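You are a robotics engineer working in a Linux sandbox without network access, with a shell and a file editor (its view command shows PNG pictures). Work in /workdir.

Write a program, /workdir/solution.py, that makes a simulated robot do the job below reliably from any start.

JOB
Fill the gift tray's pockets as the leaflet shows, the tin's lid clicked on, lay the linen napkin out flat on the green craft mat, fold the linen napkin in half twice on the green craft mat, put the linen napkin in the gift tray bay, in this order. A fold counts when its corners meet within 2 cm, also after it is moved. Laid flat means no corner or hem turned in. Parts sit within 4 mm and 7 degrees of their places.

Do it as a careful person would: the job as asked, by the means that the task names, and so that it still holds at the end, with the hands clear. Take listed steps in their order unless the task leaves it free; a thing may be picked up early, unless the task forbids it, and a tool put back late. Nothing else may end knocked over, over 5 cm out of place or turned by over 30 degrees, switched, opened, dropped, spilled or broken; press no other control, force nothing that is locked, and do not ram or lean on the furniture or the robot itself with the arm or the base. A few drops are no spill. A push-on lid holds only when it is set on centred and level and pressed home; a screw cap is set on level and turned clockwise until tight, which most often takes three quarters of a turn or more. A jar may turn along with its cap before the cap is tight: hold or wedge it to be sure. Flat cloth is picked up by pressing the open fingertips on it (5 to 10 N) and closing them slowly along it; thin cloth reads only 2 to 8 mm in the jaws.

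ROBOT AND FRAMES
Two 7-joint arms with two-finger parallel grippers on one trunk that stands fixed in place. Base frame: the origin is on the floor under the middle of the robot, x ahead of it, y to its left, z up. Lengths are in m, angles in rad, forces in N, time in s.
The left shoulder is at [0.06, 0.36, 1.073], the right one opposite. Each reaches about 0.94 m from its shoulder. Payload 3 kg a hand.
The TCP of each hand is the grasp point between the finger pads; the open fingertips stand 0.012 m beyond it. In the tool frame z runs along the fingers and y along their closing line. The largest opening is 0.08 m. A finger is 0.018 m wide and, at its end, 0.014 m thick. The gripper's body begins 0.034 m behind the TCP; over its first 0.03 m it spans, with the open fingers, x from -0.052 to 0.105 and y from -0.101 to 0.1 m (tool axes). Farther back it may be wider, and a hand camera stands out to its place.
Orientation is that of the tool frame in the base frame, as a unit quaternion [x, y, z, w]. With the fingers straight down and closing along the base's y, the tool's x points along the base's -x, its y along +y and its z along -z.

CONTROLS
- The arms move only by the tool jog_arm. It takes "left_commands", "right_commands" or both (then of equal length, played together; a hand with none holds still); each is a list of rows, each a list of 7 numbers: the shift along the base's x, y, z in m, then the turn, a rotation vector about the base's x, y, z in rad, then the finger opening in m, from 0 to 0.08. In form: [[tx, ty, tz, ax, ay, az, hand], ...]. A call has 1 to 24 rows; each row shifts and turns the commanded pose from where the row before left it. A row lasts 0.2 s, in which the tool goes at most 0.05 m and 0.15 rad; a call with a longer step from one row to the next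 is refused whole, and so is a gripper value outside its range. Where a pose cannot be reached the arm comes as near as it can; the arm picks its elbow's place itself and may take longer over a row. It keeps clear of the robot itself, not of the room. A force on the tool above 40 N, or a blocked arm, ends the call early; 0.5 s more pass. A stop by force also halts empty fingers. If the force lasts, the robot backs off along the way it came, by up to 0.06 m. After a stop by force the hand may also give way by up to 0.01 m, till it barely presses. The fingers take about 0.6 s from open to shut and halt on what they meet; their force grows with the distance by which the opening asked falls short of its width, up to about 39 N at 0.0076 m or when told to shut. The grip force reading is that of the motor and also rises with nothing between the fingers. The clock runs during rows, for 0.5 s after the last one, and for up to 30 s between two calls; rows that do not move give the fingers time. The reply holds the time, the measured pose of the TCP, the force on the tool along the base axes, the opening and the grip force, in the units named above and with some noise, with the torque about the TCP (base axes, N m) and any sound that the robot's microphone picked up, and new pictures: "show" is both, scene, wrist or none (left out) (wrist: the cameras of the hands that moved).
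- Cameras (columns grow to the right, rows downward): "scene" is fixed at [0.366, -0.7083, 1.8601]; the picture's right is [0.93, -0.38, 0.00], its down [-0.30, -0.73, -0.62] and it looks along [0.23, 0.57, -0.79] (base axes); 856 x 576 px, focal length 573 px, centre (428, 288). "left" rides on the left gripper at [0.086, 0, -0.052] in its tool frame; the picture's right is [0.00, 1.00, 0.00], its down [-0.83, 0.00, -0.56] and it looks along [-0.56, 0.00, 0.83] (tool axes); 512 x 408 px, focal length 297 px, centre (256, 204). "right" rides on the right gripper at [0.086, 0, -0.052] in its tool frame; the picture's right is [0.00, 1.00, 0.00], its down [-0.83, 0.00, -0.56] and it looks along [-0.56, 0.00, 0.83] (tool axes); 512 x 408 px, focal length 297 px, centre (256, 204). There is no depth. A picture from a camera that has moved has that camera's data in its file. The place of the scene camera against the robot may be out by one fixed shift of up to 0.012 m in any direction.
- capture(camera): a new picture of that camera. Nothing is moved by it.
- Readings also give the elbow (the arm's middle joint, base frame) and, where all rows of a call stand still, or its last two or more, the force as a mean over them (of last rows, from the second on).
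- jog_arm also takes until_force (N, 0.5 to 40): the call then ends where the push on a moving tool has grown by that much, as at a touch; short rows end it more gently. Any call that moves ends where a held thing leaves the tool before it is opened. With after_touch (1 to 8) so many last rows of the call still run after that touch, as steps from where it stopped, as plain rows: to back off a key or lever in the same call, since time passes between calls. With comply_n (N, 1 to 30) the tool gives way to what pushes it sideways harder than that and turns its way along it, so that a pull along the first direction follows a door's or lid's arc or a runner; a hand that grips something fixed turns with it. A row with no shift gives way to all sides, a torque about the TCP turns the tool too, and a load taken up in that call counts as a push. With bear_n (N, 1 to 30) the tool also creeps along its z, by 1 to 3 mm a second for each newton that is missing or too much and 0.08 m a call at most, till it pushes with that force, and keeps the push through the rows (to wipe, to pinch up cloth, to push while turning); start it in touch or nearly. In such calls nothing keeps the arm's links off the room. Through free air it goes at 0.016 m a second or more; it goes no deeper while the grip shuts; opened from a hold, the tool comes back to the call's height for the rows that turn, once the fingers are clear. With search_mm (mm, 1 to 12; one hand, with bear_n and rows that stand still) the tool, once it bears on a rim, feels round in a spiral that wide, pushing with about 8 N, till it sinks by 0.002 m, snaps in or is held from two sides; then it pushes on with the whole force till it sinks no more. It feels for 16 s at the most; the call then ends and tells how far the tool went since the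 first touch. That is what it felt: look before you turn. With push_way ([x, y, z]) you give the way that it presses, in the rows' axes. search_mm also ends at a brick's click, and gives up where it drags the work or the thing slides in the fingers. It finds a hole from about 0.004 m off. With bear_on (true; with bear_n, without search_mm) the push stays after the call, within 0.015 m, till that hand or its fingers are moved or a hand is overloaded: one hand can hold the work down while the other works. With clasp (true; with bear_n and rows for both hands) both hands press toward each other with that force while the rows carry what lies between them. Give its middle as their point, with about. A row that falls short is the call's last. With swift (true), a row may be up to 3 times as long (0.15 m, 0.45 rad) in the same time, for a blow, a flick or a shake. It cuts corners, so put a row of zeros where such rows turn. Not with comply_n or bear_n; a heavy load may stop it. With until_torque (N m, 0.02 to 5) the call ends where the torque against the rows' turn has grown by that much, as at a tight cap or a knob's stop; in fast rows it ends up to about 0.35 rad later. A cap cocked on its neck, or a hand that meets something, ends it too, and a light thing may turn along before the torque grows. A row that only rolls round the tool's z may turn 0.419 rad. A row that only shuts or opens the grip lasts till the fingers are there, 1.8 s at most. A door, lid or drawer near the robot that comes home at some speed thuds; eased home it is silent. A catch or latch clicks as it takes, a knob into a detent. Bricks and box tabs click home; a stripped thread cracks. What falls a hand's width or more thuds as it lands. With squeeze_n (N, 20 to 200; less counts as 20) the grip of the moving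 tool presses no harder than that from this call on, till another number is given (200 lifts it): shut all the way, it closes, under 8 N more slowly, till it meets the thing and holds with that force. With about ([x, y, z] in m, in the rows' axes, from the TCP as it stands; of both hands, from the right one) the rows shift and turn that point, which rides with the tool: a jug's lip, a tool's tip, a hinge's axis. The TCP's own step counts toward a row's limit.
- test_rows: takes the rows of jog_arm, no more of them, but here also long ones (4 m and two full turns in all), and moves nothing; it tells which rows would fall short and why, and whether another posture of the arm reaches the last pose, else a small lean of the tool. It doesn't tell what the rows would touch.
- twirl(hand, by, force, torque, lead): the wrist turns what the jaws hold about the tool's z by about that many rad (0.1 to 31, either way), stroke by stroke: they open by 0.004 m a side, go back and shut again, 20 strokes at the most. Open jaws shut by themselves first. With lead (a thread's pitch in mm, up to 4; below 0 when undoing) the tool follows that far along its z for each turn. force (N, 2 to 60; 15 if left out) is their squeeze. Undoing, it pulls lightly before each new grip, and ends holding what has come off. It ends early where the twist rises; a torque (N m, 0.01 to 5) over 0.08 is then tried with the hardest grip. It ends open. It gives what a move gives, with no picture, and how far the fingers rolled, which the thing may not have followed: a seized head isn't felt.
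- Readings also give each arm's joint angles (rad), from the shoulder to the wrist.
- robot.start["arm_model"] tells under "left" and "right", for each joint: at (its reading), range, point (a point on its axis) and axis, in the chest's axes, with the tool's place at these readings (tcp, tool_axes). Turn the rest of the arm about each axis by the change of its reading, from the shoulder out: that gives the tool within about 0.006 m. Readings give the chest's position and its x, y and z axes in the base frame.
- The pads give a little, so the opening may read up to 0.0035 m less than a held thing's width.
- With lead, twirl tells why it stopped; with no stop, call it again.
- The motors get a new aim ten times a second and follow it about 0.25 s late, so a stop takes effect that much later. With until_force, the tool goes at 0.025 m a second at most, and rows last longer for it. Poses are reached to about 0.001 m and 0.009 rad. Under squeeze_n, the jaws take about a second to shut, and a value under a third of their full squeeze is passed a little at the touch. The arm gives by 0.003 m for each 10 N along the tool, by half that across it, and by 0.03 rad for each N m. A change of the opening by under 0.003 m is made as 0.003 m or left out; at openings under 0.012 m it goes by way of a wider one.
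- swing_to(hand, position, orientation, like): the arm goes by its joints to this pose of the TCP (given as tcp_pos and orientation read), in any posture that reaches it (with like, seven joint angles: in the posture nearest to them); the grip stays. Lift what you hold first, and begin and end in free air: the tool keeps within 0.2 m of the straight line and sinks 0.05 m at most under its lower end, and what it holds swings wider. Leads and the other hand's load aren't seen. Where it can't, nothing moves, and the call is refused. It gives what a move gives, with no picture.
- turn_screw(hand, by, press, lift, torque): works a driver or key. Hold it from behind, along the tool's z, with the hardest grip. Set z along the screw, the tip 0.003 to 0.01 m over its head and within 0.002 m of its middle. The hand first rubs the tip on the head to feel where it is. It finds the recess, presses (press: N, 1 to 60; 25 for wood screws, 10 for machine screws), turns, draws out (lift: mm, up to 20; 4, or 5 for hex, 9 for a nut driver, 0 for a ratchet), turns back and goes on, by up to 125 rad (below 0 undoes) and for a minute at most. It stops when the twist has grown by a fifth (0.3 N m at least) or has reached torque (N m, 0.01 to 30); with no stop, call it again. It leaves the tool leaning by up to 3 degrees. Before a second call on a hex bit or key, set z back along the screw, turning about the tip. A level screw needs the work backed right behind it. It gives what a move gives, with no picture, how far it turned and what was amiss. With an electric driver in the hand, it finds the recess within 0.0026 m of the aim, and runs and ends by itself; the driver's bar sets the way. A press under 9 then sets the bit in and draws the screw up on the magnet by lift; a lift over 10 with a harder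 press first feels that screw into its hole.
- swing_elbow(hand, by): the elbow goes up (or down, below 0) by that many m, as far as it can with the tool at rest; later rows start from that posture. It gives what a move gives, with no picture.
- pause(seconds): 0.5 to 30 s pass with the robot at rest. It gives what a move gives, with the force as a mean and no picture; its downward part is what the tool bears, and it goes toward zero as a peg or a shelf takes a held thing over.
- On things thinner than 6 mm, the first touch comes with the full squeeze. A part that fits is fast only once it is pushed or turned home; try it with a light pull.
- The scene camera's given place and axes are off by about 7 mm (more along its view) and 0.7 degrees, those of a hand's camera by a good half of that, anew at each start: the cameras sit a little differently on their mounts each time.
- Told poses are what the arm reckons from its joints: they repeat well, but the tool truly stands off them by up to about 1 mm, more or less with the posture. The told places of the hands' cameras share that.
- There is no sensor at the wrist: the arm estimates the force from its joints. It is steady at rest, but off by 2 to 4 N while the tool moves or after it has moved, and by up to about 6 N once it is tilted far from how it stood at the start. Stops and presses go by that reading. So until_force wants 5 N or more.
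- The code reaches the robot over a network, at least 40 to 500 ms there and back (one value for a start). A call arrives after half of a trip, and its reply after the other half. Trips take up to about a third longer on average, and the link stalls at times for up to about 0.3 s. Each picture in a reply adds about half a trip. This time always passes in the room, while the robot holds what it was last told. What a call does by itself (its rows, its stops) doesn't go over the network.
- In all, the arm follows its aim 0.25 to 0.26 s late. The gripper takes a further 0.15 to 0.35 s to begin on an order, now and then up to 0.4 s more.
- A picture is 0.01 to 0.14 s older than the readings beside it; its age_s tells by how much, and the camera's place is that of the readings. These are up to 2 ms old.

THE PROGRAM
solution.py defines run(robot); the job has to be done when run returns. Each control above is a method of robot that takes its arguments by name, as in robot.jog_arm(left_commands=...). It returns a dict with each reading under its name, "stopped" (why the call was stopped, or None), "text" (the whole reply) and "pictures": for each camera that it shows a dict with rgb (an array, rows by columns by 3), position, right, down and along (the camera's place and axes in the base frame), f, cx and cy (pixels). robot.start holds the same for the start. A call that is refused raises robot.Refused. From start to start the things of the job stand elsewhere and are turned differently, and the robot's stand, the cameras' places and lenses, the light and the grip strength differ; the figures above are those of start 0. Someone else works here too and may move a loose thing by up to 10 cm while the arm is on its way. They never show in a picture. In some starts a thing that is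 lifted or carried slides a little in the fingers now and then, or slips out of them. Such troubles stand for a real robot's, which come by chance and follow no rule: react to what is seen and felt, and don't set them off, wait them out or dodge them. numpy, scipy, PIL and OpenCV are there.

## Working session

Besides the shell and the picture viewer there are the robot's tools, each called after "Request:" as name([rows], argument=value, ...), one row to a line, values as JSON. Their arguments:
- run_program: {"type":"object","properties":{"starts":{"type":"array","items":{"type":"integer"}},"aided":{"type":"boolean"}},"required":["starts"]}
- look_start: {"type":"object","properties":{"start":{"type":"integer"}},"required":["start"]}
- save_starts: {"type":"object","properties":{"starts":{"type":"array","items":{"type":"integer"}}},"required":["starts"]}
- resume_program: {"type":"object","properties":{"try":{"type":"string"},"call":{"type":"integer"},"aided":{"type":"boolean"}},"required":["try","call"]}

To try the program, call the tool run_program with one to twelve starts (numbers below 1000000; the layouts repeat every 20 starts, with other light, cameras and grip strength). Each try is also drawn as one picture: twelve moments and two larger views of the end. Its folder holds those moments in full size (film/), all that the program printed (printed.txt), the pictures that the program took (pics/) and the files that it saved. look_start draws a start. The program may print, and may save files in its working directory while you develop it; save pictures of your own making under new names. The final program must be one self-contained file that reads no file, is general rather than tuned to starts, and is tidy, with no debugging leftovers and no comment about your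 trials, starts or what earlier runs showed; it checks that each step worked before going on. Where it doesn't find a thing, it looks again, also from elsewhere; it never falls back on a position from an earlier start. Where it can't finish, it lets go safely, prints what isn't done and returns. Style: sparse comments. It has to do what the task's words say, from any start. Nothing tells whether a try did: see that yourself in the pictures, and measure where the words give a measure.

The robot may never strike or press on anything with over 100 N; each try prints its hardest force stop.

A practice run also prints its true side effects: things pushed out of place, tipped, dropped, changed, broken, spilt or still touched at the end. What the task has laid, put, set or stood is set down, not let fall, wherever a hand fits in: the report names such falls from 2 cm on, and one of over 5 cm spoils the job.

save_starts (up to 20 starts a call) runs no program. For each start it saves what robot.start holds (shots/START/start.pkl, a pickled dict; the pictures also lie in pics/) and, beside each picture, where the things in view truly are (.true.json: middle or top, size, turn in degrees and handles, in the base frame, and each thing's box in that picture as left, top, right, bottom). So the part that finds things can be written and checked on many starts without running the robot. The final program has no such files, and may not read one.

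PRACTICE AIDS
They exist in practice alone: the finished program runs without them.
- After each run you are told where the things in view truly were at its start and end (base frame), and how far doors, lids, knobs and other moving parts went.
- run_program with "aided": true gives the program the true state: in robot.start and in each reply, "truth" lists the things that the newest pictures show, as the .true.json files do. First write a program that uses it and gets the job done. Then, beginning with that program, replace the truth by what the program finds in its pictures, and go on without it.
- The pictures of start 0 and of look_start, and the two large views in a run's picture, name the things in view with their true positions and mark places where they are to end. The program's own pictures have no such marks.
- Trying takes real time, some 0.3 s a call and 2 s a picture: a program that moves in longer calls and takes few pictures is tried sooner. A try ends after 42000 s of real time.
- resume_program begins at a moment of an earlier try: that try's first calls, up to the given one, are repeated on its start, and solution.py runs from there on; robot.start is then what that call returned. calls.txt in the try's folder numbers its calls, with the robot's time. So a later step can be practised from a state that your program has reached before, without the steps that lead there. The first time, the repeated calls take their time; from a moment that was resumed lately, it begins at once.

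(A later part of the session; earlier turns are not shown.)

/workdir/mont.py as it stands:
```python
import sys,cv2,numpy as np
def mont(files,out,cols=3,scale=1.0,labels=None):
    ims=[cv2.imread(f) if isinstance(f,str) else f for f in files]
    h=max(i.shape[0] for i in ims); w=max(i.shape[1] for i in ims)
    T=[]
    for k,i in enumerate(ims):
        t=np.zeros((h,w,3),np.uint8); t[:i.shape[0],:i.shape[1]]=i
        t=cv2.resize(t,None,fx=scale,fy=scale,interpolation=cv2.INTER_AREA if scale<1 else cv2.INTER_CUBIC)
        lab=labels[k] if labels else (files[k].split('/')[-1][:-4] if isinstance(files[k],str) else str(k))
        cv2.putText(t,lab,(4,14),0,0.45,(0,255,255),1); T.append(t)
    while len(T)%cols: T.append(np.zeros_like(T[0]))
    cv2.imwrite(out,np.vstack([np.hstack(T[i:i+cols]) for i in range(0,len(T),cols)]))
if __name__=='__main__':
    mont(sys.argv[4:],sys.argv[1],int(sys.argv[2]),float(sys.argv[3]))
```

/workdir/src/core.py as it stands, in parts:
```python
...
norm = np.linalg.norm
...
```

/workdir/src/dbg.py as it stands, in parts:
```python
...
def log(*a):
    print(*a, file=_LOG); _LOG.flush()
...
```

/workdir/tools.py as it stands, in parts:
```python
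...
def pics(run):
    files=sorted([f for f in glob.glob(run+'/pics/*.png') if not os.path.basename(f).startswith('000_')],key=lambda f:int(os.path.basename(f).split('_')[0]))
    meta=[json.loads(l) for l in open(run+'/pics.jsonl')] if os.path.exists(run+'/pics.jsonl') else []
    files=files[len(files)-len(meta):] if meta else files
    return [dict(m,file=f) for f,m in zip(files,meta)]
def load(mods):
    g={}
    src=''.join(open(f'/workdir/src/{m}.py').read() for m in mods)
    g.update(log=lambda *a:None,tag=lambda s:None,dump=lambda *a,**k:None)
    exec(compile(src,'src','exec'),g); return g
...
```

View /workdir/v/a.png

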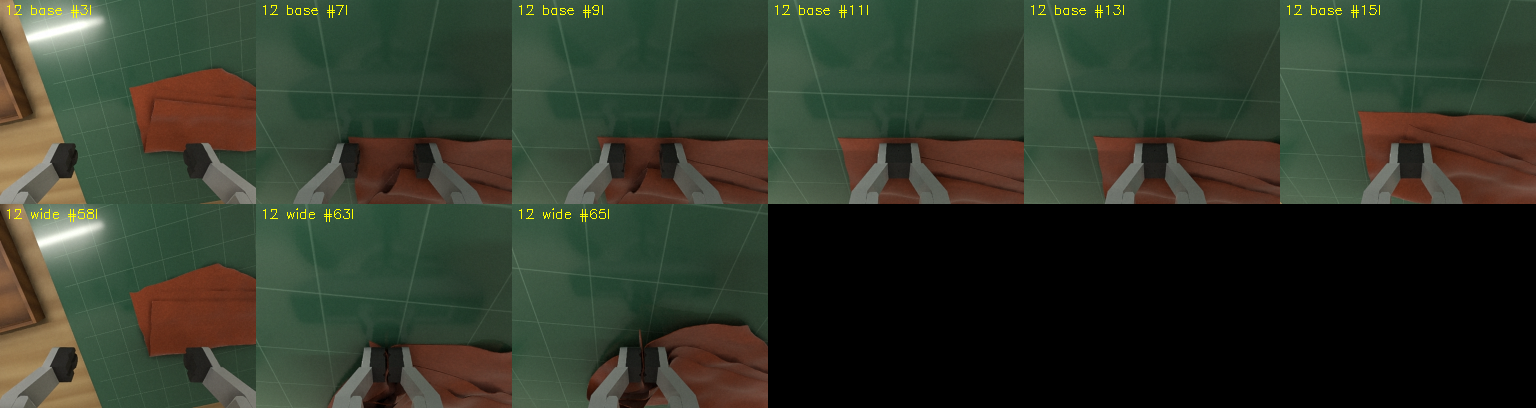

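```bash
cd /workdir && cat an1.py | head -40; cat > an3.py <<'E'
import re,glob,json,sys,numpy as np
from scipy.spatial.transform import Rotation as Rot
np.set_printoptions(precision=1,suppress=True,linewidth=200)
rows=[]
for r in sorted(glob.glob('runs/010_*')+glob.glob('runs/011_*')):
    L=open(r+'/log.txt').read().splitlines()
    meta={json.loads(l)['call']:json.loads(l) for l in open(r+'/pics.jsonl')}
    corners=None;prev={};tag=''
    for i,l in enumerate(L):
        if l.startswith('##'): tag=l[3:]
        m=re.match(r'(\d+) pic \w+ (\[\[.*\]\])',l)
        if m: corners=np.array(json.loads(m.group(2))); continue
        for m in re.finditer(r'([LR]) (\[[^\]]*\]) F(\[[^\]]*\]) g([\d.]+) ([\d.]+)N',l):
            h=m.group(1);p=np.array(json.loads(m.group(2)));g=float(m.group(4));F=json.loads(m.group(3))
            n=int(l.split()[0])
            if h in prev and prev[h][1]>0.03 and g<0.02 and prev[h][0][2]<0.77 and corners is not None:
                hand={'L':'left','R':'right'}[h]
                mm=[meta[c] for c in range(n,n+5) if c in meta and meta[c]['cam']==hand]
                if mm:
                    st=mm[-1]['state'] if r.startswith('runs/011') else mm[0]['state']; R=Rot.from_quat(st[hand+'_orientation']); w=st[hand+'_grip_width']
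                    tip=prev[h][0]+R.apply([0,0,0.012]); k=np.argmin(np.linalg.norm(corners[:,:2]-tip[:2],axis=1)); d=corners[k]-tip
                    y=R.apply([0,1,0]);x=np.array([y[1],-y[0],0])
                    rows.append((w>=0.0012,r[-8:],tag,h,round(prev[h][1],3),round(1000*abs(d@x),1),round(1000*(abs(d@y)-prev[h][1]/2),1),round(corners[k][2],3),prev[h][0][2],prev[h][2],w,round(np.degrees(np.arccos(-R.apply([0,0,1])[2])))))
            prev[h]=(p,g,F[2])
for ok in (False,True):
    print('HELD' if ok else 'MISSED')
    for r in sorted([r for r in rows if r[0]==ok],key=lambda r:r[5]):
        if r[5]<25 and abs(r[6])<25: print(*r[1:])
E
python3 an3.py
```

```text
import re,sys,json,numpy as np
def parse(run):
    ev=[];tag='';pos={}
    for l in open(run+'/log.txt'):
        if l.startswith('## '): tag=l[3:].strip(); continue
        m=re.match(r'(\d+) pic (\w+) (\[\[.*\]\]) ([\d.]+)',l)
        if m: ev.append(dict(k='pic',call=int(m[1]),cam=m[2],own=np.array(json.loads(m[3])),open=float(m[4]),tag=tag,pos=dict(pos))); continue
        for m in re.finditer(r'([LR]) (\[[^]]*\]) F(\[[^]]*\]) g([\d.]+) ([\d.]+)N q(\[[^]]*\])',l):
            pos[m[1]]=(np.array(json.loads(m[2])),float(m[4]),float(m[5]),json.loads(m[6]))
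        if l.startswith('hang'): ev.append(dict(k='hang',v=float(l.split()[1])))
    return ev
if __name__=='__main__':
  for k in sys.argv[2:]:
    ev=parse(f'runs/{sys.argv[1]}_start{k}'); print('==',k)
    for i,e in enumerate(ev):
        if e['k']=='pic' and e['tag']=='P':
            L=e['pos']['L']; d=np.linalg.norm(e['own']-L[0],axis=1); j=d.argmin()
            s=f"#{e['call']} pinch c{j} d{d[j]:.3f} w{L[1]} {L[2]}N"
            if i+2<len(ev) and ev[i+1].get('tag')=='A':
                a=ev[i+1]; d=np.linalg.norm(a['own']-a['pos']['L'][0],axis=1)
                s+=f" | #{a['call']} held {d[j]:.2f} diag {d[(j+2)%4]:.2f} z{a['own'][(j+2)%4][2]:.3f} sides {d[(j+1)%4]:.2f} {d[(j+3)%4]:.2f} seen {ev[i+2].get('v',0):.2f}"
            print(s)
MISSED
_start12 P L 0.04 0.4 -7.9 0.744 0.7549 16.7 0.0 0
_start12 P L 0.04 0.6 -4.0 0.744 0.7549 17.8 0.0 0
_start12 base2 L 0.04 1.6 -12.5 0.746 0.7555 5.5 0.0 0
_start19 D R 0.04 1.8 -4.9 0.756 0.756 5.2 0.0 0
_start12 bear L 0.04 2.5 -9.2 0.744 0.7553 9.5 0.0009 0
_start12 light L 0.04 2.5 -8.5 0.744 0.7554 7.7 0.0 1
_start12 P L 0.04 4.1 -9.7 0.744 0.7553 5.9 0.0 0
_start12 P L 0.04 4.3 -9.4 0.744 0.7551 9.1 0.0 0
_start12 noslide L 0.04 4.5 -4.1 0.744 0.7553 6.9 0.0 0
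_start12 slow L 0.04 4.6 -3.4 0.744 0.7554 2.8 0.0 0
0_start4 P L 0.04 4.9 3.1 0.743 0.7552 3.3 0.0 0
0_start1 P L 0.04 5.7 6.9 0.744 0.7553 7.1 0.0 0
_start19 P L 0.04 6.9 2.0 0.743 0.755 7.6 0.0 0
0_start7 P L 0.04 7.7 3.4 0.745 0.7564 14.4 0.0 0
0_start2 D R 0.04 8.4 6.8 0.743 0.7557 6.0 0.0 0
0_start2 P L 0.04 9.3 13.1 0.75 0.7555 14.8 0.0 0
0_start7 P L 0.04 9.5 4.3 0.746 0.7552 7.1 0.0 0
0_start6 P L 0.04 10.8 9.8 0.746 0.7553 21.9 0.0009 0
0_start6 P L 0.04 15.9 -5.8 0.743 0.756 7.8 0.0 0
_start12 P L 0.04 17.8 15.8 0.743 0.7551 9.7 0.001 0
0_start7 P L 0.04 19.7 -7.6 0.757 0.7557 10.3 0.0 0
_start11 P L 0.04 24.3 4.7 0.743 0.7556 8.1 0.0 0
HELD
_start14 P L 0.04 0.4 -0.5 0.762 0.7554 13.9 0.002 0
_start19 D R 0.04 0.5 -1.7 0.755 0.7555 6.7 0.0018 0
_start14 P L 0.04 0.7 4.5 0.743 0.7558 7.4 0.002 0
_start14 P L 0.04 0.9 1.8 0.754 0.7555 8.8 0.002 0
0_start6 P L 0.04 1.7 10.2 0.743 0.7555 11.8 0.003 0
_start19 P L 0.04 2.6 -5.4 0.744 0.7555 6.3 0.0018 0
0_start9 P L 0.04 3.3 8.9 0.743 0.7555 10.1 0.0021 0
0_start9 P L 0.04 3.9 9.7 0.743 0.7563 11.5 0.0023 0
_start11 P L 0.04 4.1 5.0 0.743 0.7561 10.5 0.0025 0
_start19 P L 0.04 4.2 3.9 0.743 0.7557 15.2 0.0022 0
0_start4 P L 0.04 4.3 5.2 0.743 0.7553 3.7 0.0016 0
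0_start4 P L 0.04 4.6 4.0 0.743 0.7556 13.0 0.002 0
0_start0 P L 0.04 5.7 3.9 0.743 0.7556 5.8 0.0016 0
0_start0 P L 0.04 6.0 -15.2 0.754 0.7563 10.4 0.0018 0
0_start4 P L 0.04 6.7 0.5 0.748 0.7553 14.0 0.002 0
0_start2 P L 0.04 7.1 4.6 0.743 0.7556 10.2 0.0022 0
0_start6 P L 0.04 7.2 -4.3 0.743 0.7558 10.2 0.0023 0
_start19 P L 0.04 7.3 -9.4 0.755 0.7546 3.6 0.0014 0
0_start5 P L 0.04 7.7 -1.6 0.766 0.7556 8.1 0.0022 0
0_start0 P L 0.04 8.0 -3.3 0.745 0.7554 11.3 0.0025 0
0_start7 P L 0.04 8.0 7.9 0.743 0.7557 7.2 0.0019 0
0_start4 P L 0.04 8.2 0.8 0.751 0.7553 11.0 0.002 0
0_start1 P L 0.04 8.3 5.0 0.743 0.7552 8.1 0.0024 0
0_start1 D R 0.04 8.7 -0.1 0.743 0.7551 5.6 0.0024 0
0_start4 P L 0.04 9.1 3.8 0.746 0.7554 7.7 0.0016 0
0_start2 P L 0.04 9.3 9.5 0.749 0.7557 9.7 0.0019 0
0_start0 D R 0.04 9.6 -8.1 0.745 0.7556 7.6 0.0034 0
0_start6 P L 0.04 9.7 7.6 0.746 0.7556 1.0 0.0023 0
0_start2 P L 0.04 10.4 -18.4 0.743 0.7557 12.4 0.0029 0
_start11 P L 0.04 10.5 -6.0 0.743 0.7557 6.3 0.0019 0
0_start5 P L 0.04 10.6 6.6 0.744 0.7556 16.3 0.0024 0
0_start0 P L 0.04 11.3 3.9 0.744 0.7554 17.1 0.0016 0
0_start7 P L 0.04 11.5 3.8 0.744 0.7552 7.9 0.002 0
_start11 P L 0.04 12.3 1.7 0.743 0.7555 11.2 0.0022 0
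0_start9 P L 0.04 12.3 -9.1 0.743 0.7554 16.4 0.002 0
_start12 P L 0.04 12.5 8.2 0.743 0.7547 9.4 0.0018 0
0_start1 P L 0.04 13.3 -2.7 0.743 0.7556 16.2 0.0024 1
0_start9 P L 0.04 13.4 -2.9 0.743 0.7553 9.8 0.0023 0
0_start0 P L 0.04 13.9 -17.7 0.743 0.7556 4.8 0.0086 0
_start11 P L 0.04 14.2 -0.4 0.743 0.7556 9.1 0.0022 0
_start11 P L 0.04 14.5 -8.4 0.749 0.7559 8.8 0.0022 0
_start19 P L 0.06 14.8 -20.3 0.756 0.7535 -0.2 0.0025 0
_start14 P L 0.04 15.4 -6.6 0.742 0.756 7.9 0.002 0
0_start6 P L 0.04 16.0 0.7 0.743 0.7556 6.9 0.0023 0
_start14 P L 0.04 16.5 7.2 0.746 0.7558 12.8 0.0095 0
0_start2 P L 0.04 18.4 3.7 0.743 0.7555 8.0 0.0022 0
0_start5 P L 0.06 19.3 -22.5 0.756 0.7538 2.5 0.0022 0
_start14 P L 0.06 19.4 -22.1 0.756 0.7536 1.4 0.0107 0
0_start9 P L 0.06 24.7 -16.5 0.756 0.7537 2.2 0.0031 0
_start11 P L 0.06 24.8 -14.2 0.756 0.7538 2.5 0.0034 0
0_start2 P L 0.04 24.8 5.6 0.743 0.7555 10.2 0.0022 0
```

```bash
cd /workdir && nproc; for r in 011_start12 008_start6 010_start0 009_start0 004_start0 002_start5; do echo $r $(grep -oE 't[0-9.]+ w[0-9]+' runs/$r/log.txt | sed -n '1p;$p'); done; grep -oE '^[0-9]+ t[0-9.]+ w[0-9]+' runs/004_start0/log.txt | head -20 | tr '\n' ';'; echo; grep -oE '^[0-9]+ t[0-9.]+ w[0-9]+' runs/010_start0/log.txt | head -30 | tr '\n' ';'; python3 -c "
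import json
for t in json.load(open('shots/0/pics/000_scene.true.json'))['things']: print(t)"
```

```text
2
011_start12 t131.4 w752 t213.0 w1159
008_start6 t88.0 w12 t136.9 w217
010_start0 t2.6 w4 t299.0 w2021
009_start0 t2.7 w5 t149.0 w1256
004_start0
002_start5

1 t2.6 w4;2 t4.7 w9;4 t7.1 w15;6 t9.3 w19;7 t10.5 w23;8 t11.7 w31;9 t13.9 w47;10 t15.6 w61;12 t20.3 w102;13 t24.3 w132;14 t27.3 w152;16 t29.7 w170;17 t33.0 w206;18 t33.8 w213;19 t34.8 w223;20 t37.0 w234;21 t38.0 w235;22 t40.9 w242;24 t43.4 w248;25 t44.6 w251;26 t46.0 w259;27 t47.6 w272;28 t48.9 w282;30 t54.0 w323;31 t58.0 w355;32 t61.3 w377;34 t63.7 w395;35 t67.1 w424;36 t67.9 w431;37 t68.8 w438;{'name': 'votive cup', 'centre': [0.508, -0.338, 0.757], 'size': [0.053, 0.053, 0.034], 'yaw': 92.0, 'tilt': 0, 'foot_top_z': [0.74, 0.774], 'box': [402, 465, 430, 498]}
{'name': 'candle tin', 'centre': [0.596, -0.443, 0.76], 'size': [0.052, 0.052, 0.04], 'yaw': -38.0, 'tilt': 0, 'foot_top_z': [0.74, 0.78], 'box': [466, 497, 496, 532]}
{'name': 'sealed scent vial', 'centre': [0.672, -0.404, 0.771], 'size': [0.027, 0.027, 0.062], 'yaw': 170.0, 'tilt': 0, 'foot_top_z': [0.74, 0.802], 'box': [499, 467, 515, 490]}
{'name': 'matchbox', 'centre': [0.62, -0.319, 0.758], 'size': [0.053, 0.015, 0.036], 'yaw': -134.0, 'tilt': 0, 'foot_top_z': [0.74, 0.776], 'box': [456, 435, 472, 468]}
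{'name': 'votive candle', 'centre': [0.746, -0.225, 0.765], 'size': [0.044, 0.044, 0.05], 'yaw': -175.0, 'tilt': 0, 'foot_top_z': [0.74, 0.79], 'box': [489, 376, 510, 403]}
{'name': 'tin lid', 'centre': [0.479, -0.434, 0.746], 'size': [0.057, 0.057, 0.012], 'yaw': 150.0, 'tilt': 0, 'foot_top_z': [0.74, 0.752], 'box': [406, 520, 437, 544]}
{'name': 'linen napkin', 'centre': [0.776, -0.015, 0.762], 'corners': [[0.84, -0.056, 0.741], [0.779, 0.093, 0.751], [0.679, 0.05, 0.756], [0.731, -0.112, 0.745]], 'top_z': 0.808, 'own_corners': [[0.731, -0.112, 0.745], [0.84, -0.056, 0.741], [0.839, -0.035, 0.75], [0.679, 0.05, 0.756]], 'lies_open': 0.22, 'box': [422, 282, 500, 353]}
{'name': 'green craft mat', 'top': [0.685, 0.4, 0.742], 'size': [0.58, 0.53], 'yaw': -90.0}
{'name': 'gift tray bay', 'top': [0.565, -0.043, 0.745], 'size': [0.216, 0.212], 'yaw': -90.0}
{'name': 'blue flower glass', 'centre': [0.635, -0.66, 0.77], 'size': [0.052, 0.049, 0.06], 'yaw': -90.0, 'tilt': 0, 'foot_top_z': [0.74, 0.8]}
{'name': 'centring bar', 'centre': [0.65, -0.81, 0.747], 'size': [0.024, 0.076, 0.015], 'yaw': -90.0, 'tilt': 0, 'foot_top_z': [0.74, 0.755]}
{'name': 'centring bar', 'centre': [0.65, -0.87, 0.747], 'size': [0.024, 0.076, 0.015], 'yaw': -90.0, 'tilt': 0, 'foot_top_z': [0.74, 0.755]}
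{'name': 'blue flower glass', 'centre': [0.665, -0.575, 0.77], 'size': [0.052, 0.049, 0.06], 'yaw': -90.0, 'tilt': 0, 'foot_top_z': [0.74, 0.8], 'box': [536, 548, 568, 576]}
{'name': 'blue flower glass', 'centre': [0.725, -0.655, 0.77], 'size': [0.052, 0.049, 0.06], 'yaw': -90.0, 'tilt': 0, 'foot_top_z': [0.74, 0.8]}
{'name': 'centring bar', 'centre': [0.65, -0.93, 0.747], 'size': [0.024, 0.076, 0.015], 'yaw': -90.0, 'tilt': 0, 'foot_top_z': [0.74, 0.755]}
{'name': 'centring bar', 'centre': [0.65, -0.99, 0.747], 'size': [0.024, 0.076, 0.015], 'yaw': -90.0, 'tilt': 0, 'foot_top_z': [0.74, 0.755]}grep: runs/004_start0/log.txt: No such file or directory
grep: runs/002_start5/log.txt: No such file or directory
grep: runs/004_start0/log.txt: No such file or directory
```

```bash
cd /workdir && python3 tools.py '004_start0,002_start5' all 4 0.75 && python3 -c "
from tools import *
for r in ['runs/004_start0','runs/002_start5','runs/004_start3']:
    print(r,[(p['call'],p['cam'],p['tag']) for p in pics(r)])"
```

```text
Traceback (most recent call last):
  File "/workdir/tools.py", line 25, in <module>
    sheet(runs,None if sys.argv[2]=='all' else sys.argv[2].split(','),'v/a.png',int(sys.argv[3]),float(sys.argv[4]))
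    ~~~~~^^^^^^^^^^^^^^^^^^^^^^^^^^^^^^^^^^^^^^^^^^^^^^^^^^^^^^^^^^^^^^^^^^^^^^^^^^^^^^^^^^^^^^^^^^^^^^^^^^^^^^^^^^^
  File "/workdir/tools.py", line 22, in sheet
    mont(F,out,cols or 6,scale,L)
    ~~~~^^^^^^^^^^^^^^^^^^^^^^^^^
  File "/workdir/mont.py", line 4, in mont
    h=max(i.shape[0] for i in ims); w=max(i.shape[1] for i in ims)
ValueError: max() iterable argument is empty
```

```bash
cd /workdir && python3 - <<'E'
from tools import *
F=[];L=[]
for k in (0,5,9):
    P=pics(f'runs/010_start{k}')
    a=[p for p in P if p['tag']=='o'][0]; F.append(a['file']);L.append(f"{k} o")
    for a in [p for p in P if p['tag']=='A'][:3]: F.append(a['file']);L.append(f"{k} A{a['call']}")
mont(F,'v/a.png',4,0.75,L)
E
```

```text
(no output)
```

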